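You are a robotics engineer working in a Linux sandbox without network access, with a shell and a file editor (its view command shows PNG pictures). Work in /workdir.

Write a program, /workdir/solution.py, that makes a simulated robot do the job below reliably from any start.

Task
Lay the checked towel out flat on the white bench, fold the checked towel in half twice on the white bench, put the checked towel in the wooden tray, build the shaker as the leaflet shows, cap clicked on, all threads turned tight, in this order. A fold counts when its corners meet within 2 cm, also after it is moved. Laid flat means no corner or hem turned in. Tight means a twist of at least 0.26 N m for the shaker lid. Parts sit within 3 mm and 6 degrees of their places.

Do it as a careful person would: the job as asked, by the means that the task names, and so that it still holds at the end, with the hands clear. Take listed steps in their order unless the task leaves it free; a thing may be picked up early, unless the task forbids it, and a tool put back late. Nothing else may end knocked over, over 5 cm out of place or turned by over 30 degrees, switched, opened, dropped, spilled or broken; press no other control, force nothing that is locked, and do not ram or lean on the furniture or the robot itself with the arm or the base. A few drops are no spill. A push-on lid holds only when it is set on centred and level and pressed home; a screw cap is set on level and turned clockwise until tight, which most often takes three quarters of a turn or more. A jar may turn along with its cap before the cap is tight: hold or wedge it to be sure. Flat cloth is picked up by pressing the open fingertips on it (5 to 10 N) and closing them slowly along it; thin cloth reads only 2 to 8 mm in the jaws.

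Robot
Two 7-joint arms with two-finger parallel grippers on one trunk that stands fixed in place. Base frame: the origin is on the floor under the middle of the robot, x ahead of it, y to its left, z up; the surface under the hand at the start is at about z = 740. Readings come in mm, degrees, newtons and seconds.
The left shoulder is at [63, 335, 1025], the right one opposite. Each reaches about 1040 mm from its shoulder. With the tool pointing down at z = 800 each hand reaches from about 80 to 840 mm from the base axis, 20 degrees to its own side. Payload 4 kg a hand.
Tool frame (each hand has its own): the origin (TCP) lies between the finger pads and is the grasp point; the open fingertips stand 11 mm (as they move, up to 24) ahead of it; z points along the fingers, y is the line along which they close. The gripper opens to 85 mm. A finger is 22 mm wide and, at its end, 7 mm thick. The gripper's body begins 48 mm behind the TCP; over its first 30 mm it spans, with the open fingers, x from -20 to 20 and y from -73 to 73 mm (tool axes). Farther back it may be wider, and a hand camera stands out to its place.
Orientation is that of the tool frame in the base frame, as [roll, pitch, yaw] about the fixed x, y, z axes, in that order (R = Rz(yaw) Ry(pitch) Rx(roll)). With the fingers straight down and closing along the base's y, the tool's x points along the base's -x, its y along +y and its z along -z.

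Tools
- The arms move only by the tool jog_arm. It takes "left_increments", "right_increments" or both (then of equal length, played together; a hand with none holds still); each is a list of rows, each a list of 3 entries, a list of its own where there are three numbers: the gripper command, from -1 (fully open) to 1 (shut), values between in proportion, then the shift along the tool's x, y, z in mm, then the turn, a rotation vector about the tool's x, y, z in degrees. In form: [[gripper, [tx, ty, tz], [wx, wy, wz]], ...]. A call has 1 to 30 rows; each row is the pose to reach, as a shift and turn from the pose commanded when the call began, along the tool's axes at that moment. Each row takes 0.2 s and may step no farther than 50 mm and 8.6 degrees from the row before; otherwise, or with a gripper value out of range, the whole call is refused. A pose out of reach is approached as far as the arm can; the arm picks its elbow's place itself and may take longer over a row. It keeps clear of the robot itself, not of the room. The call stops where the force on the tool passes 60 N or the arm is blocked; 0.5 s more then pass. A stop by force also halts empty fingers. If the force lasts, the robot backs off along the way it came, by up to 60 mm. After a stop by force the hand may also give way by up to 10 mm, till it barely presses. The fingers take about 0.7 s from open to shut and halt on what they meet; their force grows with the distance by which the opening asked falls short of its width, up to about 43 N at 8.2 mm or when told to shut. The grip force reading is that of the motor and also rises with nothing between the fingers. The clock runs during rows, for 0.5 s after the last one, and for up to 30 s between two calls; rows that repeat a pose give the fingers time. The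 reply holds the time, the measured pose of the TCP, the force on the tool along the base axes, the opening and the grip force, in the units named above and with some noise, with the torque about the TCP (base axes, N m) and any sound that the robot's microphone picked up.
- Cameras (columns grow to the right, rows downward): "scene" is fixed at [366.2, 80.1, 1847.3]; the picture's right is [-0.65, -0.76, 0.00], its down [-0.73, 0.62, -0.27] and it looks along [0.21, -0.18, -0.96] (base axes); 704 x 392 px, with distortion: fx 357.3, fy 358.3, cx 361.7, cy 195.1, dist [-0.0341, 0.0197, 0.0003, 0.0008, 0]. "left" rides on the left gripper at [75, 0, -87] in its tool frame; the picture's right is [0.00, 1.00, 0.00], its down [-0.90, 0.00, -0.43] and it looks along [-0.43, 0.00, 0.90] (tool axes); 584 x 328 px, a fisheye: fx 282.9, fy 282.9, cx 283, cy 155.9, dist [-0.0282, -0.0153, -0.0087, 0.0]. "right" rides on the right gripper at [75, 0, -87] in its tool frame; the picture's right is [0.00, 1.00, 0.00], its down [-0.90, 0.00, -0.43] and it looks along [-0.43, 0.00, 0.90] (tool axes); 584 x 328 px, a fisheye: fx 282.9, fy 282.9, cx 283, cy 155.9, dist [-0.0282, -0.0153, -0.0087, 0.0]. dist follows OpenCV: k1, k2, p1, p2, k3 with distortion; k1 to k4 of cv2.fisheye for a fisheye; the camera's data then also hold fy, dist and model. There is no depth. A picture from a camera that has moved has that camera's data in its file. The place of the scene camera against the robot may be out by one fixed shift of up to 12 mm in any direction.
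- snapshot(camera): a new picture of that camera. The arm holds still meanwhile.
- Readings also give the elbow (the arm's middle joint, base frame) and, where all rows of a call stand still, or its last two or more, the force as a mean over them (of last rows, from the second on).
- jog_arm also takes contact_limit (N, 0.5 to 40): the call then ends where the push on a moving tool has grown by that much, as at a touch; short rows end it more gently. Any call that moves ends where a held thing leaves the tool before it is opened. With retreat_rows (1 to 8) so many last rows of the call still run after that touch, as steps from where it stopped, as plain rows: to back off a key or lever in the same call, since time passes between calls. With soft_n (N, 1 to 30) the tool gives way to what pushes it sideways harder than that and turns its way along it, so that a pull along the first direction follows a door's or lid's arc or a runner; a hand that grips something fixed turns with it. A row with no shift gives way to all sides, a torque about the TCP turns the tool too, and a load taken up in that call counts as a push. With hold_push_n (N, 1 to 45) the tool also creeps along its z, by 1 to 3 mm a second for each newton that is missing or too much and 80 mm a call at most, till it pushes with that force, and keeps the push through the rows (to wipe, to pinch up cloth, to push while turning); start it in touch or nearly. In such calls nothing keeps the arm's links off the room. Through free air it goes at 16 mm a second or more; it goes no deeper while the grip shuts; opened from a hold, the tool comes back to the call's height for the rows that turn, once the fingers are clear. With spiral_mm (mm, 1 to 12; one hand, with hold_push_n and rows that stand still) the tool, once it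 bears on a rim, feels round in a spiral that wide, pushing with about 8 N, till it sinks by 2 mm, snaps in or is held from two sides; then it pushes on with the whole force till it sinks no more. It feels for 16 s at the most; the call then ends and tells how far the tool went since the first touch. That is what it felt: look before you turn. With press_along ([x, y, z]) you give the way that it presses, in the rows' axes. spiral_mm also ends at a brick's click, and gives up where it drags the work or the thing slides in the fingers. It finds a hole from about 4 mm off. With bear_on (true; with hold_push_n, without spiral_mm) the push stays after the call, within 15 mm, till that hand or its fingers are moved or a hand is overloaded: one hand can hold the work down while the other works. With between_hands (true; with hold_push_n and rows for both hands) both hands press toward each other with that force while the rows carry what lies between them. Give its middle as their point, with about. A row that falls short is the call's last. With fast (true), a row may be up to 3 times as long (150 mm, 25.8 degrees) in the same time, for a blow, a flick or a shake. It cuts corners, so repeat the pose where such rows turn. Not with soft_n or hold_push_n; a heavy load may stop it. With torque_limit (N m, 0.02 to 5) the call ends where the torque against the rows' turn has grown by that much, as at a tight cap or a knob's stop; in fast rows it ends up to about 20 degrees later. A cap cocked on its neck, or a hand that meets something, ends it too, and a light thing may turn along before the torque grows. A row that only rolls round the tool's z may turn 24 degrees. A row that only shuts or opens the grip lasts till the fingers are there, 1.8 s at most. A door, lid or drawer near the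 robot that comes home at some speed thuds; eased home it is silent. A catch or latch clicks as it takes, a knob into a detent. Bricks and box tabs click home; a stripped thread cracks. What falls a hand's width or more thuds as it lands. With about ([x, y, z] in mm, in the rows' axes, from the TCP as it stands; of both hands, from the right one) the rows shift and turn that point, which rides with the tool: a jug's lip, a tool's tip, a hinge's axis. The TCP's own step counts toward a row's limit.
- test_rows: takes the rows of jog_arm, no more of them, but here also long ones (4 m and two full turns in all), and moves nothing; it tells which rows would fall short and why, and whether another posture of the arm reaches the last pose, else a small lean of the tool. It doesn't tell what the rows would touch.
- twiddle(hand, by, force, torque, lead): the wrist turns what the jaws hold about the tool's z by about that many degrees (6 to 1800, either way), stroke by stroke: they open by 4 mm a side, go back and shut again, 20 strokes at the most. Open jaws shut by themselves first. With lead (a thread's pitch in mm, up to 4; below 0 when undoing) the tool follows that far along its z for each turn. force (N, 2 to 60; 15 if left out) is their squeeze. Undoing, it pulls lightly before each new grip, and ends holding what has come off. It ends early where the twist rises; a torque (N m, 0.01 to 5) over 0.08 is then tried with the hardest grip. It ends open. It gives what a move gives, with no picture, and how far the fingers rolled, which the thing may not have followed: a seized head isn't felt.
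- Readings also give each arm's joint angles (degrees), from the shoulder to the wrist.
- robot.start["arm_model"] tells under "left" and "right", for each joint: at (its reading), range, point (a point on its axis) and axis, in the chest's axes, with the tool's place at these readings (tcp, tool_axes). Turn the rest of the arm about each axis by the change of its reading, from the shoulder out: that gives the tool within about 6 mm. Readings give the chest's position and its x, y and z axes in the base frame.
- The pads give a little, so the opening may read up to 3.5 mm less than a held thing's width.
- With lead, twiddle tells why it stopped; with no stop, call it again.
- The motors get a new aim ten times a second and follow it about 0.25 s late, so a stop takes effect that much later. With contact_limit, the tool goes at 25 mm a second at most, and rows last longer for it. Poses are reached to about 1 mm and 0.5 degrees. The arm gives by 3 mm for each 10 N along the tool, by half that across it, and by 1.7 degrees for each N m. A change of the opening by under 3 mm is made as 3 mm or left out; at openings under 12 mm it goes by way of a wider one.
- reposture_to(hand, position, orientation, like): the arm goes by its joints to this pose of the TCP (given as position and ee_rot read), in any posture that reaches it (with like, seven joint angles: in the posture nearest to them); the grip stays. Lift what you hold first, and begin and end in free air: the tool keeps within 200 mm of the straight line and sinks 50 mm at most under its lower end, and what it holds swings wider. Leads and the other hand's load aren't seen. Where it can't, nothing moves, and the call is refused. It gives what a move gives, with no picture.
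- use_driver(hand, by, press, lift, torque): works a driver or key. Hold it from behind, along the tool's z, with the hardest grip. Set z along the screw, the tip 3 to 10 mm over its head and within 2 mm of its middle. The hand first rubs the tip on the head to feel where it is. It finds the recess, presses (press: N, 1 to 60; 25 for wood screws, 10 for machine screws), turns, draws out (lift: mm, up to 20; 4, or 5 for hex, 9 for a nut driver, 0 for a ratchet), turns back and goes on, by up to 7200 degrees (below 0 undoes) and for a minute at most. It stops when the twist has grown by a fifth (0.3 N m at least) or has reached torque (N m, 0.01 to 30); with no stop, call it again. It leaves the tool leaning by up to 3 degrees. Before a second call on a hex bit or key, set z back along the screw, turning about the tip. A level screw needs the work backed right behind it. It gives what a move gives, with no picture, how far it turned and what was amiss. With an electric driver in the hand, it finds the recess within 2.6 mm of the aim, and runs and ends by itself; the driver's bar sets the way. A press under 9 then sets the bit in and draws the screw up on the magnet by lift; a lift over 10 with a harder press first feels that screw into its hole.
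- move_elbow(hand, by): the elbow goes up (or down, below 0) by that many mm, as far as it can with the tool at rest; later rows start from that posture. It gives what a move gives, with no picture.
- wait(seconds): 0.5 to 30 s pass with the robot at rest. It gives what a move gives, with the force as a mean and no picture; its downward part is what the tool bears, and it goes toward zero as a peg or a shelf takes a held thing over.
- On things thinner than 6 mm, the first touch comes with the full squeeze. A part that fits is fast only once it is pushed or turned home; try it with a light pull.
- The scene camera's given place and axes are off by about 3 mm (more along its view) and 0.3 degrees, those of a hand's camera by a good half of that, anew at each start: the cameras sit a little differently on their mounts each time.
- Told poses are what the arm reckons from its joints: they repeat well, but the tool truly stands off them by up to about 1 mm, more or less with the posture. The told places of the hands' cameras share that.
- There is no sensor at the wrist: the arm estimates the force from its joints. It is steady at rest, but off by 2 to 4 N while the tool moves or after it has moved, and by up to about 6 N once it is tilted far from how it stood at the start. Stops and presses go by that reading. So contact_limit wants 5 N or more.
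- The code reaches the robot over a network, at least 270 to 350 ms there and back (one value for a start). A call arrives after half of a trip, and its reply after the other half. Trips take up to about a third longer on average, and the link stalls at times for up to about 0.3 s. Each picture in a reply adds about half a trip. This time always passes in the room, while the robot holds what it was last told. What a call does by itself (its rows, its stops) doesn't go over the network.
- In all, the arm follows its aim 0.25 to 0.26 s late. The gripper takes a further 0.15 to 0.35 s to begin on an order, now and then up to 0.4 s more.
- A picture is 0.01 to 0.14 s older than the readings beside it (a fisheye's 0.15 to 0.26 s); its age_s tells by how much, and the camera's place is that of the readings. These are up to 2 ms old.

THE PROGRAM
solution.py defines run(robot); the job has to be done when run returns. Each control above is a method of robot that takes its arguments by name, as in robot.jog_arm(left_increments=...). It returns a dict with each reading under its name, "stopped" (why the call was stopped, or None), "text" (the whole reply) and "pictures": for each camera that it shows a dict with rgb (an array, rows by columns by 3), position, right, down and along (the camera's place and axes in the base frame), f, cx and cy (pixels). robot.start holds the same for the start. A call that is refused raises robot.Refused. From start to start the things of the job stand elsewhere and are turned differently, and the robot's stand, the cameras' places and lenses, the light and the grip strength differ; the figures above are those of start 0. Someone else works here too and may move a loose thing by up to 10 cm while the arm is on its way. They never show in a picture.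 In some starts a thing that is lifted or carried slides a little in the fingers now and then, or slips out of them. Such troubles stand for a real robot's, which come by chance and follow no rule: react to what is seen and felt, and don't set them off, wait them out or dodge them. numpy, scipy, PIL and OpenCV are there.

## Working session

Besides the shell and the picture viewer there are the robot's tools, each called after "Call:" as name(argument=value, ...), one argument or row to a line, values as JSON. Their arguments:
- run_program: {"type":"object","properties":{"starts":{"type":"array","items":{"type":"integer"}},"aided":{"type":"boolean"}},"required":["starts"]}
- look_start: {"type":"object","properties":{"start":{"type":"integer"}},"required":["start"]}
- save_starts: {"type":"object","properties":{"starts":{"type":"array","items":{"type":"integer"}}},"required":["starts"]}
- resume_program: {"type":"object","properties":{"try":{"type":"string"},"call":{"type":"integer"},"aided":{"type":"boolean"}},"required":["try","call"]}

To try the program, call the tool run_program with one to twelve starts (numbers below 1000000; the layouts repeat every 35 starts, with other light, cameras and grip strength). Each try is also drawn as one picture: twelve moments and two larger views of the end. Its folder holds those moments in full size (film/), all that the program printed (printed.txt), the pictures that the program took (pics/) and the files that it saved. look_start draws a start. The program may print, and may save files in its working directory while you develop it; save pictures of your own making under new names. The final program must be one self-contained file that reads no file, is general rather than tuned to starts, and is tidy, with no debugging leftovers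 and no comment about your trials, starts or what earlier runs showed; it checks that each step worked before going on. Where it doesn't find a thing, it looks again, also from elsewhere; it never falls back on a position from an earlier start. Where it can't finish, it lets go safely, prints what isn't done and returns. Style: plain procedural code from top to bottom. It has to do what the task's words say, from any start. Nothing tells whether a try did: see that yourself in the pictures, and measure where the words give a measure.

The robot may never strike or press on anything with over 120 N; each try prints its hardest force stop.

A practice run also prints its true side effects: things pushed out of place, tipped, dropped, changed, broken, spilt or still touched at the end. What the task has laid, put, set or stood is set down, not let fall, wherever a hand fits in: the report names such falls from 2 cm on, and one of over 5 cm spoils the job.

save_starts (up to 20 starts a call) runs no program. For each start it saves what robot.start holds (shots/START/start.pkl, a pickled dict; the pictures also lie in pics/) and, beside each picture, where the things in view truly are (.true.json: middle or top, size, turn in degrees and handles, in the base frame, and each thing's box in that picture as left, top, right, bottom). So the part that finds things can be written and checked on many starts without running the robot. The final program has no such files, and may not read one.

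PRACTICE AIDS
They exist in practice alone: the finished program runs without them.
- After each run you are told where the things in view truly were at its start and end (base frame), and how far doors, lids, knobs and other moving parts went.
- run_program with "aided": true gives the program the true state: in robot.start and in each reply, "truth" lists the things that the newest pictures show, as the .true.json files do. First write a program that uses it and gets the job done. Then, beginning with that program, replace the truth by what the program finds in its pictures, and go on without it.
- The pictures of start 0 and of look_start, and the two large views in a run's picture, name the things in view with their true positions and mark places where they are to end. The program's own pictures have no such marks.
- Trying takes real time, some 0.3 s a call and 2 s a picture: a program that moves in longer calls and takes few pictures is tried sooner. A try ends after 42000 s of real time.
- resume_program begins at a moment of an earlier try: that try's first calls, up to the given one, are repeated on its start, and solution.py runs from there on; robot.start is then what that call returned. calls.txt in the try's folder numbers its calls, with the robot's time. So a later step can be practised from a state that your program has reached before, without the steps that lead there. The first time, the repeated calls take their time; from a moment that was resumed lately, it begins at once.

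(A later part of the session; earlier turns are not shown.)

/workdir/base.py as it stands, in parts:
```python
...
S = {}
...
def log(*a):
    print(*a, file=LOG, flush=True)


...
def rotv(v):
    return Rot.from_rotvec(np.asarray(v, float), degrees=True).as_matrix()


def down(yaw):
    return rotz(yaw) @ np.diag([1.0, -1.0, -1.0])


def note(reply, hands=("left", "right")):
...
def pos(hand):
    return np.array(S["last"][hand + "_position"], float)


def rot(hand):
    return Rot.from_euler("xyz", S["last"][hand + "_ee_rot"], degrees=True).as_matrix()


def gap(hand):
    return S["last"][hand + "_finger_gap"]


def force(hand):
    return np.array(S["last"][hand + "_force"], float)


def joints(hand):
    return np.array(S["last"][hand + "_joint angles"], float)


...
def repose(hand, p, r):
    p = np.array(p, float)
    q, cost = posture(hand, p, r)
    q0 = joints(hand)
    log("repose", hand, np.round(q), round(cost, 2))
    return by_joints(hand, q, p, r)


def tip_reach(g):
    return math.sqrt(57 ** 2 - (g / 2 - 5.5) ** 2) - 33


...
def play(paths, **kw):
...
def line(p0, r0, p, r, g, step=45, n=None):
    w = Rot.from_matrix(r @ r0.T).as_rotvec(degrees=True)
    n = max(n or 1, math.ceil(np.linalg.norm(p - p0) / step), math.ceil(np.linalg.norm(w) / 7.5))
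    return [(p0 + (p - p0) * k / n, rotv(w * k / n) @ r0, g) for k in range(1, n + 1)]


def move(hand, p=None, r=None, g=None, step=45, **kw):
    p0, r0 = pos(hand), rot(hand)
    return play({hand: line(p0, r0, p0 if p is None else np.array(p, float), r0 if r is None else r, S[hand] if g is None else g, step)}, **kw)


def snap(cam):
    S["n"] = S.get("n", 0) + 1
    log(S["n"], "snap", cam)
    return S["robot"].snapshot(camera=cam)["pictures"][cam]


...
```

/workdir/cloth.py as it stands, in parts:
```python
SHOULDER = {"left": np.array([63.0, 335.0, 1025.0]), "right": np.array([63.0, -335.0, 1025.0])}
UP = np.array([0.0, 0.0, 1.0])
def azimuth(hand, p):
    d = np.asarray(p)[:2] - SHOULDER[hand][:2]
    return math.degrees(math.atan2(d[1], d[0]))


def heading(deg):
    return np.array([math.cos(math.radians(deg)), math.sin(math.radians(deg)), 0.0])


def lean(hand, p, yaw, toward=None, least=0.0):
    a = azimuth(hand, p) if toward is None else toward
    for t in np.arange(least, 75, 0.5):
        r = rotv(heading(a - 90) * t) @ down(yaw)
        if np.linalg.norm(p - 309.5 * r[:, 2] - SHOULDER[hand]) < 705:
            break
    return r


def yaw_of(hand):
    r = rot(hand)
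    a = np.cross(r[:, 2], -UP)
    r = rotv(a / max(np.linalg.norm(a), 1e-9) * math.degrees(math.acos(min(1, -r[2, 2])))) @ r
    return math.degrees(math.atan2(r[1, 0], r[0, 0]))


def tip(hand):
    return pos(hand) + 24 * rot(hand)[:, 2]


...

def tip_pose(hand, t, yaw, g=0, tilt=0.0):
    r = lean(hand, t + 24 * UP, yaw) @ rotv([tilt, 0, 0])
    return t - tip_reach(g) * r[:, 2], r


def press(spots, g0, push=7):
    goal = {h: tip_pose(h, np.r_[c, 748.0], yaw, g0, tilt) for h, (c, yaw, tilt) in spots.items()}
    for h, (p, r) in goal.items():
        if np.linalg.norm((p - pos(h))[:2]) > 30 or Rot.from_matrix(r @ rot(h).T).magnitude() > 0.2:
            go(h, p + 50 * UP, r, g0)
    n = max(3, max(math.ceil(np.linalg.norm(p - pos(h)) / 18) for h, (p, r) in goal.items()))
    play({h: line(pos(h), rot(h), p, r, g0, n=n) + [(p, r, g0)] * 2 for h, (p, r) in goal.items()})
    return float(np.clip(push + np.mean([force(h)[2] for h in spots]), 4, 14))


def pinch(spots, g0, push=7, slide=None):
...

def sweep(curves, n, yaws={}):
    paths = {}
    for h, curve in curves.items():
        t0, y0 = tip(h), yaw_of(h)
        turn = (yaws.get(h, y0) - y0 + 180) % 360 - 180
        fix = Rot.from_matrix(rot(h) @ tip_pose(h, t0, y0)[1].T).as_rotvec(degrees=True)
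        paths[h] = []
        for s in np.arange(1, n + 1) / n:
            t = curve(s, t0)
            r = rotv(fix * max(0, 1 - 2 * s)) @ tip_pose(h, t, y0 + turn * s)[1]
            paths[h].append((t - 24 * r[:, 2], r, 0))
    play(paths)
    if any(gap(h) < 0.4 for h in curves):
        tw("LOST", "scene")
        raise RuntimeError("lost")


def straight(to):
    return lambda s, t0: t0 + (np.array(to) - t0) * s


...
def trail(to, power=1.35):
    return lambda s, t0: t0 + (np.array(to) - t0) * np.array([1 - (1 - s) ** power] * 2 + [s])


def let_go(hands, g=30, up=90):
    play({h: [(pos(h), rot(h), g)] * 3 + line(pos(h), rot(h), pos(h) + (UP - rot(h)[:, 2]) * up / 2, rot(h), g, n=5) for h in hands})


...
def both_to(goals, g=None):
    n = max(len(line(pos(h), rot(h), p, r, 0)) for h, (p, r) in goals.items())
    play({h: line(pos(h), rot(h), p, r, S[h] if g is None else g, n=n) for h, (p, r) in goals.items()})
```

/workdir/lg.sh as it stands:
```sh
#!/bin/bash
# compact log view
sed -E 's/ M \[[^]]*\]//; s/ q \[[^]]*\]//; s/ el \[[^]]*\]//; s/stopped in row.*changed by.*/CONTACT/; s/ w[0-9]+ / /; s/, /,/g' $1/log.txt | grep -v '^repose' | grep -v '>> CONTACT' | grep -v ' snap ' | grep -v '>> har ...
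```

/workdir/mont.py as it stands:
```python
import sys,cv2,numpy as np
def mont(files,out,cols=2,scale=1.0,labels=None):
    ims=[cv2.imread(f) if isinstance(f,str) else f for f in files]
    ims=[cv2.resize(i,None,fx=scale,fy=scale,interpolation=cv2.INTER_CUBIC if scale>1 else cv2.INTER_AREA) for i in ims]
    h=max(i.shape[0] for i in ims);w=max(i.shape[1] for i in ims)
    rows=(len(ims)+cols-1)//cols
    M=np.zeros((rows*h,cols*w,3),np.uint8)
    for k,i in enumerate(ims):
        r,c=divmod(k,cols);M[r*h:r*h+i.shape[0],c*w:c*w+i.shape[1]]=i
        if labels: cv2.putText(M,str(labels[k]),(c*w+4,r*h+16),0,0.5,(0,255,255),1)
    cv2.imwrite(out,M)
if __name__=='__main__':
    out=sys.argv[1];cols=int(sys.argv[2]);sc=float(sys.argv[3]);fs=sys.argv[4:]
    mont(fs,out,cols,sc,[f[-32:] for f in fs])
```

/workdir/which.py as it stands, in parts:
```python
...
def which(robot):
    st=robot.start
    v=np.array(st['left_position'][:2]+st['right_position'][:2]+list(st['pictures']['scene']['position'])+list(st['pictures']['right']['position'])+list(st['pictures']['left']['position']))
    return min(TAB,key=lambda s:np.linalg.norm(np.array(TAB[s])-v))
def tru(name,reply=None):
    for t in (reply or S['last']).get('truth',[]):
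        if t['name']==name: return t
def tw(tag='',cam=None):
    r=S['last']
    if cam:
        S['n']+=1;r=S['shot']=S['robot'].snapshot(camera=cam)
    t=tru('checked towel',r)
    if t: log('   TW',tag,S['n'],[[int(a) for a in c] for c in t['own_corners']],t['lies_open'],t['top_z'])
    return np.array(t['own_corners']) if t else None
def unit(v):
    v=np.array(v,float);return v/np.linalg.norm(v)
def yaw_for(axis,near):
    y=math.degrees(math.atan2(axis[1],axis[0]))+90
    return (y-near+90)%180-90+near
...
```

```bash
cd /workdir && python3 - <<'E'
s=open('cloth.py').read()
old=s[s.index('def lean('):s.index('def yaw_of')]
new='''def lean(hand, p, yaw, base=(0, 0, 0)):
    axis = heading(azimuth(hand, p) - 90)
    r0 = rotv(base) @ down(yaw)
    span = lambda t: np.linalg.norm(p - 309.5 * (rotv(axis * t) @ r0)[:, 2] - SHOULDER[hand])
    t = 0.0
    while span(t) > 705 and t < 75:
        t += 0.5
    while span(t) < 310 and t > -45:
        t -= 0.5
    return rotv(axis * t) @ r0


'''
s=s.replace(old,new)
old=s[s.index('def tip_pose('):s.index('def press(')]
new='''def tip_pose(hand, t, yaw, g=0, base=(0, 0, 0)):
    r = lean(hand, t + 24 * UP, yaw, base)
    return t - tip_reach(g) * r[:, 2], r


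'''
s=s.replace(old,new)
s=s.replace("tip_pose(h, np.r_[c, 748.0], yaw, g0, tilt) for h","tip_pose(h, np.r_[c, 748.0], yaw, g0) for h")
old=s[s.index('def sweep('):s.index('def straight(')]
new='''def sweep(curves, n, yaws={}, bases={}):
    paths = {}
    for h, curve in curves.items():
        t0, y0 = tip(h), yaw_of(h)
        turn = (yaws.get(h, y0) - y0 + 180) % 360 - 180
        fix = Rot.from_matrix(rot(h) @ tip_pose(h, t0, y0)[1].T).as_rotvec(degrees=True)
        paths[h] = []
        for s in np.arange(1, n + 1) / n:
            t = curve(s, t0)
            r = rotv(fix * max(0, 1 - 1.3 * s)) @ tip_pose(h, t, y0 + turn * s, 0, np.array(bases.get(h, (0, 0, 0))) * s)[1]
            paths[h].append((t - 24 * r[:, 2], r, 0))
    play(paths)
    if any(gap(h) < 0.4 for h in curves):
        tw("LOST", "scene")
        raise RuntimeError("lost")


'''
s=s.replace(old,new)
open('cloth.py','w').write(s)
E
cat > t10.py <<'E'
H=('left','right')
def look(c,tag,z=1000):
    g={h:(np.r_[c+[0,s*125],z],rotv([-25*s,0,0])@down(-90*s)) for h,s in zip(H,(1,-1))}
    if any(Rot.from_matrix(g[h][1]@rot(h).T).magnitude()>0.9 for h in H):
        for h in H[::-1]: repose(h,*g[h])
    both_to(g,85)
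    snap('left')
    return tw(tag,'right')[:,:2]


def pair(spots,gs):
    both_to({h:tip_pose(h,np.r_[c,800],yaw) for h,(c,yaw) in spots.items()},gs[0])
    todo={h:(c,yaw,0) for h,(c,yaw) in spots.items()}
    for g in gs:
        if pinch(todo,g): return
        todo={h:s for h,s in todo.items() if gap(h)<=0.5}
        play({h:[(pos(h),rot(h),g)]*2 for h in todo})
    raise RuntimeError('no cloth')


def unpinch(out,shift=24,push=6):
    play({h:[(pos(h),rot(h),0)]*2 for h in H})
    f=float(np.clip(push+np.mean([force(h)[2] for h in H]),4,14))
    play({h:[(pos(h),rot(h),0)]*3+[(pos(h)+out*shift*g/45,rot(h),g) for g in (13,13,19,25,31,37,43,43)] for h in H},hold_push_n=f)
    let_go(H,43,70)


def unfold(o,v):
    if joints("right")[1] < 0 or S["last"]["right_elbow"][1] < -450:
        note(S["robot"].move_elbow(hand="right", by=120), ["right"])
    repose('left',[430,200,1080],down(-120))
    A,B,C,D=look(o+[-130,-325],'start')
    lf=tru('shaker leaflet',S['shot']);d=math.radians(lf['yaw']+90)
    foot=min(lf['centre'][0]-96.5/math.cos(d)-math.tan(d)*(o[1]-315+y-lf['centre'][1]) for y in(-156,156))
    edge=o[0]-340;far=min(foot-12,edge+455);log('   >> foot',foot-o[0],'far',far-o[0])
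    o=A+[333,167]
    pair({'left':(o+[-97,-186],-90),'right':(o+[-60,-466],90)},(50,58,66))
    yl=o[1]-186;yr=o[1]-462
    sweep({'left':straight([o[0]-130,yl,1030]),'right':straight([o[0]-130,yr,1065])},12)
    s=v['flat']
    if s<0:
        sweep({'left':straight([o[0]-305,yl,1010]),'right':straight([o[0]-305,yr,1045])},7)
        sweep({'left':trail([o[0]-70,yl,765]),'right':trail([o[0]-35,yr,790])},14)
    else:
        sweep({'left':straight([o[0]+30,yl,1010]),'right':straight([o[0]+30,yr,1045])},7)
        sweep({'left':trail([o[0]-225,yl,775]),'right':trail([o[0]-260,yr,800])},14)
    let_go(H,45,80)
    A,B,C,D=look(o+[-150,-325],'l1')
    w=unit(A-B);u=np.array([w[1],-w[0]])*-s
    pair({'left':(A+u*36-w*17,yaw_for(u,-90)),'right':(B+u*36+w*17,yaw_for(u,90))},(46,52,58))
    tw('l2 pinched','right')
    d=min(278,np.linalg.norm(tip('left')-tip('right')))
    ys=(o[1]-315+d/2,o[1]-315-d/2)
    to=lambda how,x,z,*a:{h:how([x,y,z],*a) for h,y in zip(H,ys)}
    if s<0:
        sweep(to(trail,far+10,1185,0.8),22,{'left':-90,'right':90})
        tw('l2 hang','scene')
        sweep(to(trail,far-445+42,775),26)
        sweep(to(straight,far-445+46,748),3)
    else:
        sweep(to(trail,edge-35,1185,0.8),22,{'left':-90,'right':90})
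        sweep(to(straight,edge-25,1000),6)
        tw('l2 hang','scene')
        sweep(to(trail,far-42,775,1.0),22)
        sweep(to(straight,far-46,748),3)
    tw('laid','scene')
    unpinch(np.array([s,0,0.]))
    T=look(o+[-130,-315],'flat')
    if tru('checked towel',S['shot'])['lies_open']<0.9: raise RuntimeError('not flat')
    return T,edge


def fold1(o,v,T,edge):
    A,B,C,D=T
    u=unit(D+C-A-B);w=unit(D+A-B-C)
    pair({'left':((A+D)/2-w*18,yaw_for(u,-90)),'right':((B+C)/2+w*18,yaw_for(u,90))},(46,52,58))
    tw('f1 pinched','right')
    d=np.linalg.norm(tip('left')-tip('right'))
    ys=(o[1]-305+d/2,o[1]-305-d/2)
    to=lambda how,x,z,*a:{h:how([x,y,z],*a) for h,y in zip(H,ys)}
    sweep(to(straight,tip('left')[0],990),10,{'left':-90,'right':90})
    sweep(to(straight,edge-30,990),9)
    sweep(to(straight,edge-15,900),4)
    tw('f1 hang','scene')
    x=edge+222-18-v['over']
    sweep(to(trail,x,752,1.0),14,bases={h:(0,20,0) for h in H})
    let_go(H,30,80)
    return look(np.array([edge+110,o[1]-305]),'f1')


def scoop(spots,g0,thick,push=6):
    def at(h,g):
        p,inward=spots[h]
        t=np.r_[p+inward*(38-g/2),748.0]
        tilt=min(12,math.degrees(math.asin(min(1,thick/(g+7)))))
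        yaw=yaw_for(inward,yaw_of(h))
        return (*tip_pose(h,t,yaw,g,np.cross(np.r_[inward,0],UP)*tilt+extra(h)),g)
    extra=lambda h:np.array([-8.0,0,0])*(1 if h=='left' else -1)*(len(spots)>1)
    both_to({h:(at(h,g0)[0]+50*UP,at(h,g0)[1]) for h in spots},g0)
    play({h:line(pos(h),rot(h),*at(h,g0),n=3)+[at(h,g0)]*2 for h in spots})
    f=float(np.clip(push+np.mean([force(h)[2] for h in spots]),4,14))
    play({h:[at(h,g0)]*3+[at(h,g) for g in np.linspace(g0,13,int((g0-13)/5)+1)[1:]] for h in spots},hold_push_n=f)
    play({h:[(pos(h),rot(h),0)]*4 for h in spots})
    log('   NIP scoop',[(h,gap(h)) for h in spots])


def flat_grip(hand,edge,y,th):
    r=rotv([0,-th,0])@down(-90)
    c=np.array([math.cos(math.radians(th)),0,math.sin(math.radians(th))])
    def at(x,g,clear=11):
        low=np.array([x,y,740+clear+3-g*c[2]])
        return low+c*g/2-r[:,2]*tip_reach(g),r,g
    p=at(edge-45,80)
    both_to({hand:(p[0]+UP*70,r)},80)
    play({hand:line(pos(hand),r,*p,n=3)+line(p[0],r,*at(edge-12,80),n=3)+[at(edge-12,80)]})
    tw('flat open',hand)
    play({hand:[at(edge-12+9*(80-g)/67,g,11-8*(80-g)/67) for g in(70,60,50,40,30,20,13)]+[at(edge-1,0,3)]*4})
    log('   NIP flat',gap(hand))
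    tw('flat shut',hand)


def fold2(o,v,T,edge):
    A,B,C,D=T
    G=T.mean(0);w=unit(A+D-B-C);u=np.array([w[1],-w[0]])
    F=G+u*214
    off=w*-v['off']
    both_to({'left':tip_pose('left',np.r_[G+[0,130],860],-90),'right':tip_pose('right',np.r_[F+[0,-60],860],90)},54)
    if v['over']>0:
        scoop({'right':(F+off,-u)},54,3)
        flat_grip('left',edge,G[1]+off[1],v['th'])
    else:
        scoop({'left':(G+off,u),'right':(F+off,-u)},54,3)
        tw('f2 pinched','left')
    xs=(tip('left')[0],tip('right')[0]);y=G[1]
    if v['over']>0: xs=(xs[0]+v['in'],xs[1]+v['in'])
    to=lambda how,y,z,*a:{h:how([x,y,z],*a) for h,x in zip(H,xs)}
    sweep(to(straight,y,925),8)
    sweep(to(straight,y+95,925),4)
    tw('f2 hang','scene')
    sweep(to(trail,y-75,755),14,bases={h:(20,0,0) for h in H})
    let_go(H,30,80)
    return look(np.array([edge+110,o[1]-305]),'f2')


def stow(o,v,T,edge):
    t=tru('linen tray',S['robot'].snapshot(camera='scene')) or tru('linen tray',S['robot'].start);S['n']+=1
    m=T.mean(0)
    move('right',np.r_[o+[-175,-520],1020])
    d=heading(t['yaw']+90)[:2];e=np.array([-d[1],d[0]]);tc=np.array(t['top'][:2])
    if v['over']>0: flat_grip('left',edge,m[1]-v['from'],v['th'])
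    else:
        scoop({'left':(m+[0,-v['from']],np.array([1.,0]))},54,6)
        tw('t pinched','left')
    c=tc+e*(78-v['from'])
    sweep({'left':trail(np.r_[tip('left')[:2]+[120,0],1000],0.8)},12)
    tw('t up','right')
    s=v['tdir']
    sweep({'left':straight(np.r_[c-d*125*s,1000])},14,{'left':yaw_for(d,-90)})
    tw('t hang','scene')
    sweep({'left':trail(np.r_[c+d*95*s,762])},16,bases={'left':np.r_[e,0]*s*20})
    let_go(['left'],30,200)
    log('   >> tray',t['top'],t['yaw'])
    tw('stowed','left')


def main(robot):
    v={0:dict(flat=1,over=28,th=35,off=8,tdir=-1,**{'from':45,'in':0}),
       1:dict(flat=1,over=-15,off=8,tdir=-1,**{'from':45}),
       2:dict(flat=-1,over=35,th=35,off=0,tdir=-1,**{'from':78,'in':0}),
       27:dict(flat=-1,over=-15,off=0,tdir=-1,**{'from':78}),
       9:dict(flat=1,over=24,th=28,off=8,tdir=1,**{'from':30,'in':0}),
       24:dict(flat=1,over=-15,off=0,tdir=-1,**{'from':25}),
       20:dict(flat=1,over=28,th=22,off=0,tdir=1,**{'from':60,'in':0})}[which(robot)]
    o=np.array(tru('white bench')['top'][:2])
    T,edge=unfold(o,v)
    T=fold1(o,v,T,edge)
    T=fold2(o,v,T,edge)
    stow(o,v,T,edge)
E
cat base.py which.py cloth.py t10.py > solution.py
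cat > /tmp/chk.py <<'E'
import os;os.chdir('/tmp')
exec(open('/workdir/solution.py').read())
print(rotv([0,20,0])@[0,0,-1], 'tip for lay toward +x should point back (-x)')
print(rotv([20,0,0])@[0,0,-1], 'tip for lay toward -y should point +y')
r=rotv([0,-35,0])@down(-90);print(r[:,2],r[:,1])
i=np.array([1.,0,0]);print(rotv(np.cross(i,UP)*10)@i,'inner finger should be higher')
print(rotv([-8,0,0])@[0,0,-1],'left tip should point -y')
E
python3 /tmp/chk.py
```

```text
[-0.34202014  0.         -0.93969262] tip for lay toward +x should point back (-x)
[ 0.          0.34202014 -0.93969262] tip for lay toward -y should point +y
[ 0.57357644  0.         -0.81915204] [-8.19152044e-01 -2.22044605e-16 -5.73576436e-01]
[0.98480775 0.         0.17364818] inner finger should be higher
[ 0.         -0.1391731  -0.99026807] left tip should point -y
```

```bash
cd /workdir && sed -i "s/off=w\*-v\['off'\]/off=w*v['off']/" t10.py && cat base.py which.py cloth.py t10.py > solution.py && python3 -c "import ast;ast.parse(open('solution.py').read())"
```

```text
(no output)
```

Call:
run_program(
  starts=[0,1,2,27,9,24,20],
  aided=true,
)

```text
start 0: the program ran to its end; ended at 186 s after 80 calls; force stops 0; side effects: none; picture: runs/014_start0/film.png
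truly, at the start (base frame, mm): checked towel middle [554.0, -120.0, 743.0], its own corners [[347.0, 43.0, 744.0], [586.0, -129.0, 743.0], [723.0, -298.0, 741.0], [488.0, -103.0, 742.0]], 57% lying open; white bench top [680.0, 210.0, 740.0], turned -90.0 degrees; linen tray top [576.0, 215.0, 746.0], turned -75.0 degrees; shaker bottle middle [656.0, -438.0, 823.0], turned -16.0 degrees; wire mixing ball middle [441.0, -326.0, 768.0], turned -88.0 degrees; strainer middle [531.0, -323.0, 767.0], turned -88.0 degrees; carry ring middle [533.0, -407.0, 752.0], turned -88.0 degrees; shaker lid middle [409.0, -460.0, 764.0], turned -154.0 degrees; spout cap middle [663.0, -356.0, 758.0], turned 114.0 degrees; grey draining board middle [533.0, -365.0, 746.0], turned -88.0 degrees; wooden tray middle [576.0, 215.0, 752.0], turned -75.0 degrees
truly, at the end (base frame, mm): checked towel middle [588.0, 170.0, 760.0], its own corners [[540.0, 67.0, 764.0], [663.0, 7.0, 756.0], [435.0, 212.0, 755.0], [452.0, 241.0, 747.0]], 34% lying open; white bench top [680.0, 210.0, 740.0], turned -90.0 degrees; linen tray top [576.0, 215.0, 746.0], turned -75.0 degrees; shaker bottle middle [656.0, -438.0, 823.0], turned -16.0 degrees; wire mixing ball middle [441.0, -326.0, 768.0], turned -88.0 degrees; strainer middle [531.0, -323.0, 767.0], turned -88.0 degrees; carry ring middle [533.0, -407.0, 752.0], turned -88.0 degrees; shaker lid middle [409.0, -460.0, 764.0], turned -154.0 degrees; spout cap middle [663.0, -356.0, 758.0], turned 114.0 degrees; wooden tray middle [576.0, 215.0, 752.0], turned -75.0 degrees; grey draining board middle [533.0, -365.0, 746.0], turned -88.0 degrees; pink t-shirt middle [521.0, 483.0, 773.0], its own corners (two of the hem, then the upper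 outer ends) [[516.0, 485.0, 768.0], [520.0, 457.0, 741.0], [539.0, 532.0, 741.0], [565.0, 384.0, 741.0]], the middle of its top edge [593.0, 473.0, 742.0], 18% lying open

start 1: the program ran to its end; ended at 188 s after 76 calls; force stops 0; side effects: none; picture: runs/014_start1/film.png
truly, at the start (base frame, mm): checked towel middle [604.0, -120.0, 743.0], its own corners [[397.0, 43.0, 744.0], [636.0, -129.0, 743.0], [773.0, -298.0, 741.0], [538.0, -103.0, 742.0]], 57% lying open; white bench top [730.0, 210.0, 740.0], turned -90.0 degrees; linen tray top [607.0, 223.0, 746.0], turned -98.0 degrees; shaker bottle middle [650.0, -398.0, 823.0], turned -90.0 degrees; wire mixing ball middle [470.0, -318.0, 768.0], turned -90.0 degrees; strainer middle [560.0, -318.0, 767.0], turned -90.0 degrees; carry ring middle [558.0, -402.0, 752.0], turned -90.0 degrees; shaker lid middle [446.0, -442.0, 765.0], turned -126.0 degrees; spout cap middle [748.0, -433.0, 750.0], turned 161.0 degrees; grey draining board middle [560.0, -360.0, 746.0], turned -90.0 degrees
truly, at the end (base frame, mm): checked towel middle [565.0, 262.0, 767.0], its own corners [[672.0, 361.0, 787.0], [543.0, 240.0, 747.0], [485.0, 284.0, 755.0], [550.0, 295.0, 761.0]], 25% lying open; white bench top [730.0, 210.0, 740.0], turned -90.0 degrees; linen tray top [607.0, 223.0, 746.0], turned -98.0 degrees; shaker bottle middle [650.0, -398.0, 823.0], turned -90.0 degrees; wire mixing ball middle [470.0, -318.0, 768.0], turned -90.0 degrees; strainer middle [560.0, -318.0, 767.0], turned -90.0 degrees; carry ring middle [558.0, -402.0, 752.0], turned -90.0 degrees; shaker lid middle [446.0, -442.0, 765.0], turned -126.0 degrees; spout cap middle [748.0, -433.0, 750.0],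 turned 161.0 degrees; wooden tray middle [607.0, 223.0, 752.0], turned -98.0 degrees; grey draining board middle [560.0, -360.0, 746.0], turned -90.0 degrees; pink t-shirt middle [571.0, 483.0, 773.0], its own corners (two of the hem, then the upper outer ends) [[566.0, 485.0, 768.0], [570.0, 457.0, 741.0], [589.0, 532.0, 741.0], [615.0, 384.0, 741.0]], the middle of its top edge [643.0, 473.0, 742.0], 18% lying open; shaker leaflet middle [938.0, -220.0, 873.0], turned -84.0 degrees

start 2: the program ran to its end; ended at 92 s after 33 calls; force stops 0; side effects: none; picture: runs/014_start2/film.png
truly, at the start (base frame, mm): checked towel middle [604.0, -220.0, 743.0], its own corners [[397.0, -57.0, 744.0], [636.0, -229.0, 743.0], [773.0, -398.0, 741.0], [538.0, -203.0, 742.0]], 57% lying open; white bench top [730.0, 110.0, 740.0], turned -90.0 degrees; linen tray top [698.0, 138.0, 746.0], turned -99.0 degrees; shaker bottle middle [668.0, -516.0, 823.0], turned -124.0 degrees; wire mixing ball middle [470.0, -418.0, 768.0], turned -90.0 degrees; strainer middle [560.0, -418.0, 767.0], turned -90.0 degrees; carry ring middle [558.0, -502.0, 752.0], turned -90.0 degrees; shaker lid middle [427.0, -483.0, 767.0], turned -173.0 degrees; spout cap middle [472.0, -562.0, 750.0], turned -161.0 degrees; wooden tray middle [698.0, 138.0, 752.0], turned -99.0 degrees; grey draining board middle [560.0, -460.0, 746.0], turned -90.0 degrees
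truly, at the end (base frame, mm): checked towel middle [581.0, -210.0, 742.0], its own corners [[394.0, -47.0, 741.0], [391.0, -359.0, 741.0], [797.0, -368.0, 741.0], [775.0, -71.0, 741.0]], 89% lying open; white bench top [730.0, 110.0, 740.0], turned -90.0 degrees; linen tray top [698.0, 138.0, 746.0], turned -99.0 degrees; shaker bottle middle [668.0, -516.0, 823.0], turned -124.0 degrees; wire mixing ball middle [470.0, -418.0, 768.0], turned -90.0 degrees; strainer middle [560.0, -418.0, 767.0], turned -90.0 degrees; carry ring middle [558.0, -502.0, 752.0], turned -90.0 degrees; shaker lid middle [427.0, -483.0, 767.0], turned -173.0 degrees; spout cap middle [472.0, -562.0, 750.0], turned -161.0 degrees; grey draining board middle [560.0, -460.0, 746.0], turned -90.0 degrees; wooden tray middle [698.0, 138.0, 752.0], turned -99.0 degrees; shaker leaflet middle [943.0, -322.0, 873.0], turned -91.0 degrees
EXC RuntimeError: not flat

start 27: the program ran to its end; ended at 184 s after 75 calls; force stops 0; side effects: fridge freezer door is still touched; picture: runs/014_start27/film.png
truly, at the start (base frame, mm): checked towel middle [604.0, -70.0, 743.0], its own corners [[397.0, 93.0, 744.0], [636.0, -79.0, 743.0], [773.0, -248.0, 741.0], [538.0, -53.0, 742.0]], 57% lying open; white bench top [730.0, 260.0, 740.0], turned -90.0 degrees; linen tray top [641.0, 288.0, 746.0], turned -82.0 degrees; shaker bottle middle [646.0, -349.0, 823.0], turned -88.0 degrees; wire mixing ball middle [464.0, -275.0, 768.0], turned -88.0 degrees; strainer middle [554.0, -272.0, 767.0], turned -88.0 degrees; carry ring middle [555.0, -356.0, 752.0], turned -88.0 degrees; shaker lid middle [404.0, -348.0, 764.0], turned 65.0 degrees; spout cap middle [828.0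, -358.0, 750.0], turned -16.0 degrees; grey draining board middle [555.0, -314.0, 746.0], turned -88.0 degrees; wooden tray middle [641.0, 288.0, 752.0], turned -82.0 degrees
truly, at the end (base frame, mm): checked towel middle [652.0, 267.0, 765.0], its own corners [[643.0, 326.0, 758.0], [643.0, 304.0, 747.0], [818.0, 194.0, 775.0], [794.0, 249.0, 754.0]], 30% lying open; white bench top [730.0, 260.0, 740.0], turned -90.0 degrees; linen tray top [641.0, 288.0, 746.0], turned -82.0 degrees; shaker bottle middle [646.0, -349.0, 823.0], turned -88.0 degrees; wire mixing ball middle [464.0, -275.0, 768.0], turned -88.0 degrees; strainer middle [554.0, -272.0, 767.0], turned -88.0 degrees; carry ring middle [555.0, -356.0, 752.0], turned -88.0 degrees; shaker lid middle [404.0, -348.0, 764.0], turned 65.0 degrees; spout cap middle [828.0, -358.0, 750.0], turned -16.0 degrees; wooden tray middle [641.0, 288.0, 752.0], turned -82.0 degrees; grey draining board middle [555.0, -314.0, 746.0], turned -88.0 degrees; pink t-shirt middle [571.0, 533.0, 773.0], its own corners (two of the hem, then the upper outer ends) [[566.0, 535.0, 768.0], [570.0, 507.0, 741.0], [589.0, 582.0, 741.0], [615.0, 434.0, 741.0]], the middle of its top edge [643.0, 523.0, 742.0], 18% lying open

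start 9: the program ran to its end; ended at 188 s after 81 calls; force stops 0; side effects: none; picture: runs/014_start9/film.png
truly, at the start (base frame, mm): checked towel middle [504.0, -220.0, 743.0], its own corners [[297.0, -57.0, 744.0], [536.0, -229.0, 743.0], [673.0, -398.0, 741.0], [438.0, -203.0, 742.0]], 57% lying open; white bench top [630.0, 110.0, 740.0], turned -90.0 degrees; linen tray top [483.0, 143.0, 746.0], turned -94.0 degrees; shaker bottle middle [601.0, -507.0, 823.0], turned 33.0 degrees; wire mixing ball middle [379.0, -415.0, 768.0], turned -90.0 degrees; strainer middle [469.0, -415.0, 767.0], turned -90.0 degrees; carry ring middle [468.0, -499.0, 752.0], turned -90.0 degrees; shaker lid middle [371.0, -499.0, 767.0], turned -90.0 degrees; spout cap middle [554.0, -415.0, 758.0], turned -90.0 degrees; wooden tray middle [483.0, 143.0, 752.0], turned -94.0 degrees; grey draining board middle [469.0, -457.0, 746.0], turned -90.0 degrees; shaker leaflet middle [805.0, -263.0, 873.0], turned -89.0 degrees
truly, at the end (base frame, mm): checked towel middle [531.0, 168.0, 763.0], its own corners [[541.0, 273.0, 757.0], [598.0, 183.0, 780.0], [472.0, 170.0, 783.0], [559.0, 233.0, 775.0]], 28% lying open; white bench top [630.0, 110.0, 740.0], turned -90.0 degrees; linen tray top [483.0, 143.0, 746.0], turned -94.0 degrees; shaker bottle middle [601.0, -507.0, 823.0], turned 33.0 degrees; wire mixing ball middle [379.0, -415.0, 768.0], turned -90.0 degrees; strainer middle [469.0, -415.0, 767.0], turned -90.0 degrees; carry ring middle [468.0, -499.0, 752.0], turned -90.0 degrees; shaker lid middle [371.0, -499.0, 767.0], turned -90.0 degrees; spout cap middle [554.0, -415.0, 758.0], turned -90.0 degrees; wooden tray middle [483.0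, 143.0, 752.0], turned -94.0 degrees; grey draining board middle [469.0, -457.0, 746.0], turned -90.0 degrees; pink t-shirt middle [471.0, 383.0, 773.0], its own corners (two of the hem, then the upper outer ends) [[466.0, 385.0, 768.0], [470.0, 357.0, 741.0], [489.0, 432.0, 741.0], [515.0, 284.0, 741.0]], the middle of its top edge [543.0, 373.0, 742.0], 18% lying open; shaker leaflet middle [805.0, -263.0, 873.0], turned -89.0 degrees

start 24: the program ran to its end; ended at 192 s after 77 calls; force stops 0; side effects: none; picture: runs/014_start24/film.png
truly, at the start (base frame, mm): checked towel middle [504.0, -170.0, 743.0], its own corners [[297.0, -7.0, 744.0], [536.0, -179.0, 743.0], [673.0, -348.0, 741.0], [438.0, -153.0, 742.0]], 57% lying open; white bench top [630.0, 160.0, 740.0], turned -90.0 degrees; linen tray top [548.0, 128.0, 746.0], turned -99.0 degrees; shaker bottle middle [550.0, -448.0, 823.0], turned -90.0 degrees; wire mixing ball middle [370.0, -368.0, 768.0], turned -90.0 degrees; strainer middle [647.0, -388.0, 759.0], turned 102.0 degrees; carry ring middle [467.0, -454.0, 752.0], turned 167.0 degrees; shaker lid middle [375.0, -457.0, 767.0], turned -180.0 degrees; spout cap middle [680.0, -467.0, 750.0], turned -64.0 degrees; wooden tray middle [548.0, 128.0, 752.0], turned -99.0 degrees; grey draining board middle [460.0, -410.0, 746.0], turned -90.0 degrees
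truly, at the end (base frame, mm): checked towel middle [585.0, 142.0, 765.0], its own corners [[592.0, 163.0, 747.0], [561.0, 7.0, 785.0], [599.0, 158.0, 749.0], [463.0, 203.0, 747.0]], 32% lying open; white bench top [630.0, 160.0, 740.0], turned -90.0 degrees; linen tray top [548.0, 128.0, 746.0], turned -99.0 degrees; shaker bottle middle [550.0, -448.0, 823.0], turned -90.0 degrees; wire mixing ball middle [370.0, -368.0, 768.0], turned -90.0 degrees; strainer middle [647.0, -388.0, 759.0], turned 102.0 degrees; carry ring middle [467.0, -454.0, 752.0], turned 167.0 degrees; shaker lid middle [375.0, -457.0, 767.0], turned -180.0 degrees; spout cap middle [680.0, -467.0, 750.0], turned -64.0 degrees; wooden tray middle [548.0, 128.0, 752.0], turned -99.0 degrees; grey draining board middle [460.0, -410.0, 746.0], turned -90.0 degrees; pink t-shirt middle [471.0, 433.0, 773.0], its own corners (two of the hem, then the upper outer ends) [[466.0, 435.0, 768.0], [470.0, 407.0, 741.0], [489.0, 482.0, 741.0], [515.0, 334.0, 741.0]], the middle of its top edge [543.0, 423.0, 742.0], 18% lying open; shaker leaflet middle [832.0, -263.0, 873.0], turned -85.0 degrees

start 20: the program ran to its end; ended at 194 s after 80 calls; force stops 0; side effects: none; picture: runs/014_start20/film.png
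truly, at the start (base frame, mm): checked towel middle [454.0, -170.0, 743.0], its own corners [[247.0, -7.0, 744.0], [486.0, -179.0, 743.0], [623.0, -348.0, 741.0], [388.0, -153.0, 742.0]], 57% lying open; white bench top [580.0, 160.0, 740.0], turned -90.0 degrees; linen tray top [465.0, 153.0, 746.0], turned -93.0 degrees; shaker bottle middle [637.0, -453.0, 815.0], turned 126.0 degrees; wire mixing ball middle [359.0, -403.0, 767.0], turned -75.0 degrees; strainer middle [398.0, -375.0, 767.0], turned -94.0 degrees; carry ring middle [390.0, -458.0, 752.0], turned -94.0 degrees; shaker lid middle [245.0, -492.0, 763.0], turned 131.0 degrees; spout cap middle [268.0, -394.0, 758.0], turned 14.0 degrees; grey draining board middle [395.0, -416.0, 746.0], turned -94.0 degrees; wooden tray middle [465.0, 153.0, 752.0], turned -93.0 degrees; shaker leaflet middle [762.0, -171.0, 873.0], turned -93.0 degrees
truly, at the end (base frame, mm): checked towel middle [532.0, 165.0, 767.0], its own corners [[534.0, 225.0, 799.0], [572.0, 185.0, 804.0], [459.0, 98.0, 763.0], [618.0, 255.0, 794.0]], 22% lying open; white bench top [580.0, 160.0, 740.0], turned -90.0 degrees; linen tray top [465.0, 153.0, 746.0], turned -93.0 degrees; shaker bottle middle [637.0, -453.0, 815.0], turned 126.0 degrees; wire mixing ball middle [359.0, -403.0, 767.0], turned -75.0 degrees; strainer middle [398.0, -375.0, 767.0], turned -94.0 degrees; carry ring middle [390.0, -458.0, 752.0], turned -94.0 degrees; shaker lid middle [245.0, -492.0, 763.0], turned 131.0 degrees; spout cap middle [268.0, -394.0, 758.0], turned 14.0 degrees; wooden tray middle [465.0, 153.0, 752.0], turned -93.0 degrees; grey draining board middle [395.0, -416.0, 746.0], turned -94.0 degrees; pink t-shirt middle [421.0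, 433.0, 773.0], its own corners (two of the hem, then the upper outer ends) [[416.0, 435.0, 768.0], [420.0, 407.0, 741.0], [439.0, 482.0, 741.0], [465.0, 334.0, 741.0]], the middle of its top edge [493.0, 423.0, 742.0], 18% lying open; shaker leaflet middle [762.0, -171.0, 873.0], turned -93.0 degrees
```

```bash
cd /workdir; for s in 0 1 2 27 9 24 20; do echo == $s; ./lg.sh runs/014_start$s 130 | grep -E "TW|NIP|>>|stopped" | grep -vE "TW (start|l2 pinched|l2 hang|t hang|t up|stowed|flat open|flat shut)|>> tray"; done; python3 ov.py flat runs/014_start{0,1,27,9,24,20}
```

```text
== 0
   >> foot 108.98354867188141 far 96.98354867188141
   NIP 50 [('left',3.6,16.3),('right',3.1,5.2)]
   TW l1 17 [[620,68,741],[641,-242,741],[464,-313,764],[466,-96,741]] 0.59 768.0
   NIP 46 [('left',2.1,42.5),('right',2.3,42.5)]
   TW laid 28 [[748,48,741],[733,-247,741],[338,-271,741],[336,44,741]] 0.92 769.0
   TW flat 34 [[778,50,741],[773,-246,741],[338,-271,741],[336,44,741]] 1.0 755.0
   NIP 46 [('left',4.0,6.3),('right',2.1,42.7)]
   TW f1 pinched 39 [[760,68,741],[765,-230,741],[373,-277,741],[375,38,741]] 0.89 761.0
   TW f1 hang 43 [[315,62,681],[313,-244,685],[308,-287,719],[316,25,676]] 0.1 918.0
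   TW f1 48 [[315,65,722],[304,-241,721],[330,-283,741],[306,30,727]] 0.53 758.0
   NIP scoop [('right',3.1)]
   NIP flat 10.1
   TW f2 hang 61 [[451,77,741],[485,-145,753],[346,-32,786],[303,22,851]] 0.26 954.0
   TW f2 66 [[478,65,741],[485,-152,749],[317,-115,739],[321,-105,734]] 0.38 780.0
   NIP flat 4.0
== 1
   >> foot 82.48520326512232 far 70.48520326512232
   NIP 50 [('left',4.5,7.6),('right',4.9,4.5)]
   TW l1 17 [[687,64,741],[700,-243,751],[516,-316,760],[528,-93,741]] 0.59 765.0
   NIP 46 [('left',3.5,5.3),('right',2.8,17.0)]
   TW laid 28 [[772,46,741],[771,-261,747],[365,-272,731],[365,42,730]] 0.91 768.0
   TW flat 34 [[802,47,741],[810,-259,750],[365,-272,731],[365,42,730]] 0.99 755.0
   NIP 46 [('left',2.1,39.5),('right',3.1,4.5)]
   TW f1 pinched 39 [[789,54,741],[793,-256,750],[384,-276,741],[375,39,741]] 0.94 759.0
   TW f1 hang 43 [[389,79,741],[382,-223,691],[373,-250,690],[379,61,690]] 0.1 916.0
   TW f1 48 [[444,90,741],[403,-218,741],[403,-249,741],[398,66,741]] 0.52 771.0
   NIP scoop [('left',3.8),('right',2.1)]
   TW f2 pinched 54 [[443,87,741],[405,-214,741],[404,-243,741],[398,53,741]] 0.48 763.0
    >> left hand out of reach,approached as far as the arm can: row 6 (row 6: the arm would meet the other arm; short by 13.0 mm a
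    >> left hand out of reach,approached as far as the arm can: row 2 (row 2: the arm would meet the other arm; short by 20.0 mm a
   TW f2 hang 57 [[532,110,741],[506,-169,741],[438,-100,750],[409,-10,805]] 0.28 922.0
   TW f2 62 [[561,96,741],[505,-170,741],[432,-109,741],[412,-74,741]] 0.42 781.0
   NIP scoop [('left',7.7)]
   TW t pinched 69 [[561,96,741],[529,-174,741],[481,-102,741],[439,-74,741]] 0.38 780.0
== 2
   >> foot 115.80455281156242 far 103.80455281156242
   NIP 50 [('left',4.0,4.6),('right',3.6,6.1)]
   TW l1 17 [[484,-39,741],[462,-347,741],[735,-367,741],[620,-208,742]] 0.53 780.0
   NIP 46 [('left',3.6,4.3),('right',3.2,5.0)]
   TW laid 27 [[419,-52,741],[417,-360,741],[803,-364,741],[777,-67,741]] 0.86 769.0
   TW flat 33 [[394,-47,741],[391,-359,741],[797,-368,741],[775,-71,741]] 0.89 760.0
== 27
   >> foot 115.1110035581869 far 103.1110035581869
   NIP 50 [('left',3.5,6.5),('right',4.5,5.9)]
   TW l1 17 [[479,110,741],[458,-200,741],[695,-260,754],[583,-55,742]] 0.58 769.0
   NIP 46 [('left',2.6,27.9),('right',3.2,4.3)]
   TW laid 27 [[418,99,742],[416,-211,741],[806,-219,741],[777,77,741]] 0.86 773.0
   TW flat 33 [[375,95,741],[376,-218,741],[798,-226,741],[774,70,741]] 0.94 757.0
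   NIP 46 [('left',2.9,5.5),('right',4.5,2.9)]
   TW f1 pinched 38 [[370,97,741],[372,-219,741],[778,-223,741],[749,73,741]] 0.91 759.0
   TW f1 hang 42 [[383,133,693],[361,-179,674],[379,-204,713],[406,85,749]] 0.12 918.0
   TW f1 47 [[396,131,741],[384,-185,741],[429,-205,741],[480,88,741]] 0.55 767.0
   NIP scoop [('left',6.1),('right',2.6)]
   TW f2 pinched 53 [[389,107,741],[386,-173,741],[427,-200,741],[467,89,741]] 0.5 764.0
    >> left hand out of reach,approached as far as the arm can: row 6 (row 6: the arm would meet the other arm; short by 14.0 mm a
   TW f2 hang 56 [[430,86,800],[428,19,819],[685,-6,741],[530,113,758]] 0.28 944.0
   TW f2 61 [[421,-9,741],[462,-128,744],[689,-28,741],[563,94,754]] 0.35 795.0
    >> the right upper arm leant on something,up to 10 N
    >> the right upper arm leant on something,up to 14 N
    >> the right upper arm leant on something,up to 11 N
    >> the right upper arm leant on something,up to 12 N
    >> the right upper arm leant on something,up to 12 N
   NIP scoop [('left',2.6)]
   TW t pinched 68 [[425,-5,744],[487,-126,741],[692,-24,741],[561,91,754]] 0.35 786.0
    >> the right upper arm leant on something,up to 12 N
    >> the right upper arm leant on something,up to 13 N
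    >> the right upper arm leant on something,up to 14 N
    >> the right upper arm leant on something,up to 15 N
== 9
    >> right hand out of reach,approached as far as the arm can: row 1
   >> foot 74.74991644912438 far 62.749916449124385
   NIP 50 [('left',3.5,6.4),('right',2.7,15.3)]
   TW l1 18 [[598,-44,741],[602,-355,741],[415,-414,755],[434,-193,741]] 0.59 764.0
   NIP 46 [('left',2.7,6.1),('right',2.7,8.3)]
   TW laid 29 [[663,-52,741],[648,-362,740],[260,-374,728],[260,-60,725]] 0.9 770.0
   TW flat 35 [[700,-54,741],[671,-349,741],[260,-374,728],[260,-60,724]] 0.97 760.0
   NIP 46 [('left',2.7,7.7),('right',2.7,5.4)]
   TW f1 pinched 40 [[686,-52,741],[670,-348,741],[280,-375,741],[275,-58,741]] 0.91 760.0
   TW f1 hang 44 [[275,-23,691],[263,-335,672],[263,-367,710],[272,-55,690]] 0.08 917.0
   TW f1 49 [[267,-25,729],[253,-338,718],[283,-370,741],[263,-56,736]] 0.53 758.0
   NIP scoop [('right',3.1)]
   NIP flat 5.5
   TW f2 hang 62 [[256,-76,825],[254,-129,832],[277,-147,812],[260,-56,855]] 0.23 959.0
   TW f2 67 [[274,-170,723],[265,-224,734],[274,-249,741],[269,-145,746]] 0.28 786.0
   NIP flat 3.9
== 24
    >> right hand out of reach,approached as far as the arm can: row 1
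   >> foot 82.03437850622299 far 70.03437850622299
   NIP 50 [('left',3.9,6.5),('right',2.8,7.9)]
   TW l1 18 [[587,9,742],[596,-299,741],[413,-369,761],[429,-145,741]] 0.59 766.0
   NIP 46 [('left',2.8,4.7),('right',2.5,34.9)]
   TW laid 29 [[671,-3,741],[671,-309,741],[266,-324,731],[263,-10,730]] 0.91 769.0
   TW flat 35 [[713,-5,742],[714,-310,741],[266,-324,731],[263,-10,730]] 1.0 749.0
   NIP 46 [('left',2.8,10.9),('right',2.8,14.9)]
   TW f1 pinched 40 [[693,-4,754],[697,-313,741],[285,-324,741],[284,-9,741]] 0.93 760.0
   TW f1 hang 44 [[280,18,692],[276,-295,690],[276,-305,691],[273,9,693]] 0.07 919.0
   TW f1 49 [[302,18,741],[302,-296,741],[302,-303,742],[304,12,743]] 0.52 760.0
   NIP scoop [('left',2.5),('right',2.0)]
   TW f2 pinched 55 [[301,8,741],[303,-286,741],[301,-294,743],[302,2,743]] 0.45 761.0
   TW f2 hang 58 [[449,22,741],[450,-163,741],[310,-104,812],[306,-11,827]] 0.26 946.0
   TW f2 63 [[471,18,741],[431,-172,741],[311,-175,741],[334,-127,741]] 0.37 782.0
   NIP scoop [('left',4.8)]
   TW t pinched 70 [[472,20,741],[440,-174,742],[319,-164,741],[346,-105,741]] 0.33 784.0
== 20
   >> foot 78.03047951157475 far 66.03047951157475
   NIP 50 [('left',4.1,5.7),('right',4.1,8.4)]
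   TW l1 17 [[547,9,741],[559,-304,741],[364,-361,756],[275,-116,741]] 0.58 774.0
   NIP 46 [('left',3.2,5.9),('right',3.6,4.1)]
   TW laid 28 [[617,1,741],[618,-312,741],[212,-315,728],[211,-2,732]] 0.9 767.0
   TW flat 34 [[655,0,741],[659,-312,741],[212,-315,728],[211,-2,731]] 0.99 753.0
   NIP 46 [('left',3.2,5.8),('right',2.4,31.7)]
   TW f1 pinched 39 [[644,0,741],[641,-314,741],[230,-317,741],[231,-2,741]] 0.93 761.0
   TW f1 hang 43 [[222,18,692],[223,-296,689],[223,-306,693],[217,7,693]] 0.08 919.0
   TW f1 48 [[213,20,729],[210,-295,729],[210,-301,733],[212,11,738]] 0.51 760.0
   NIP scoop [('right',2.4)]
   NIP flat 3.6
   TW f2 hang 61 [[224,-44,766],[218,-71,825],[208,-88,831],[210,-31,820]] 0.22 945.0
   TW f2 66 [[225,-89,740],[223,-166,740],[203,-248,735],[203,-92,730]] 0.32 781.0
   NIP flat 8.0
```

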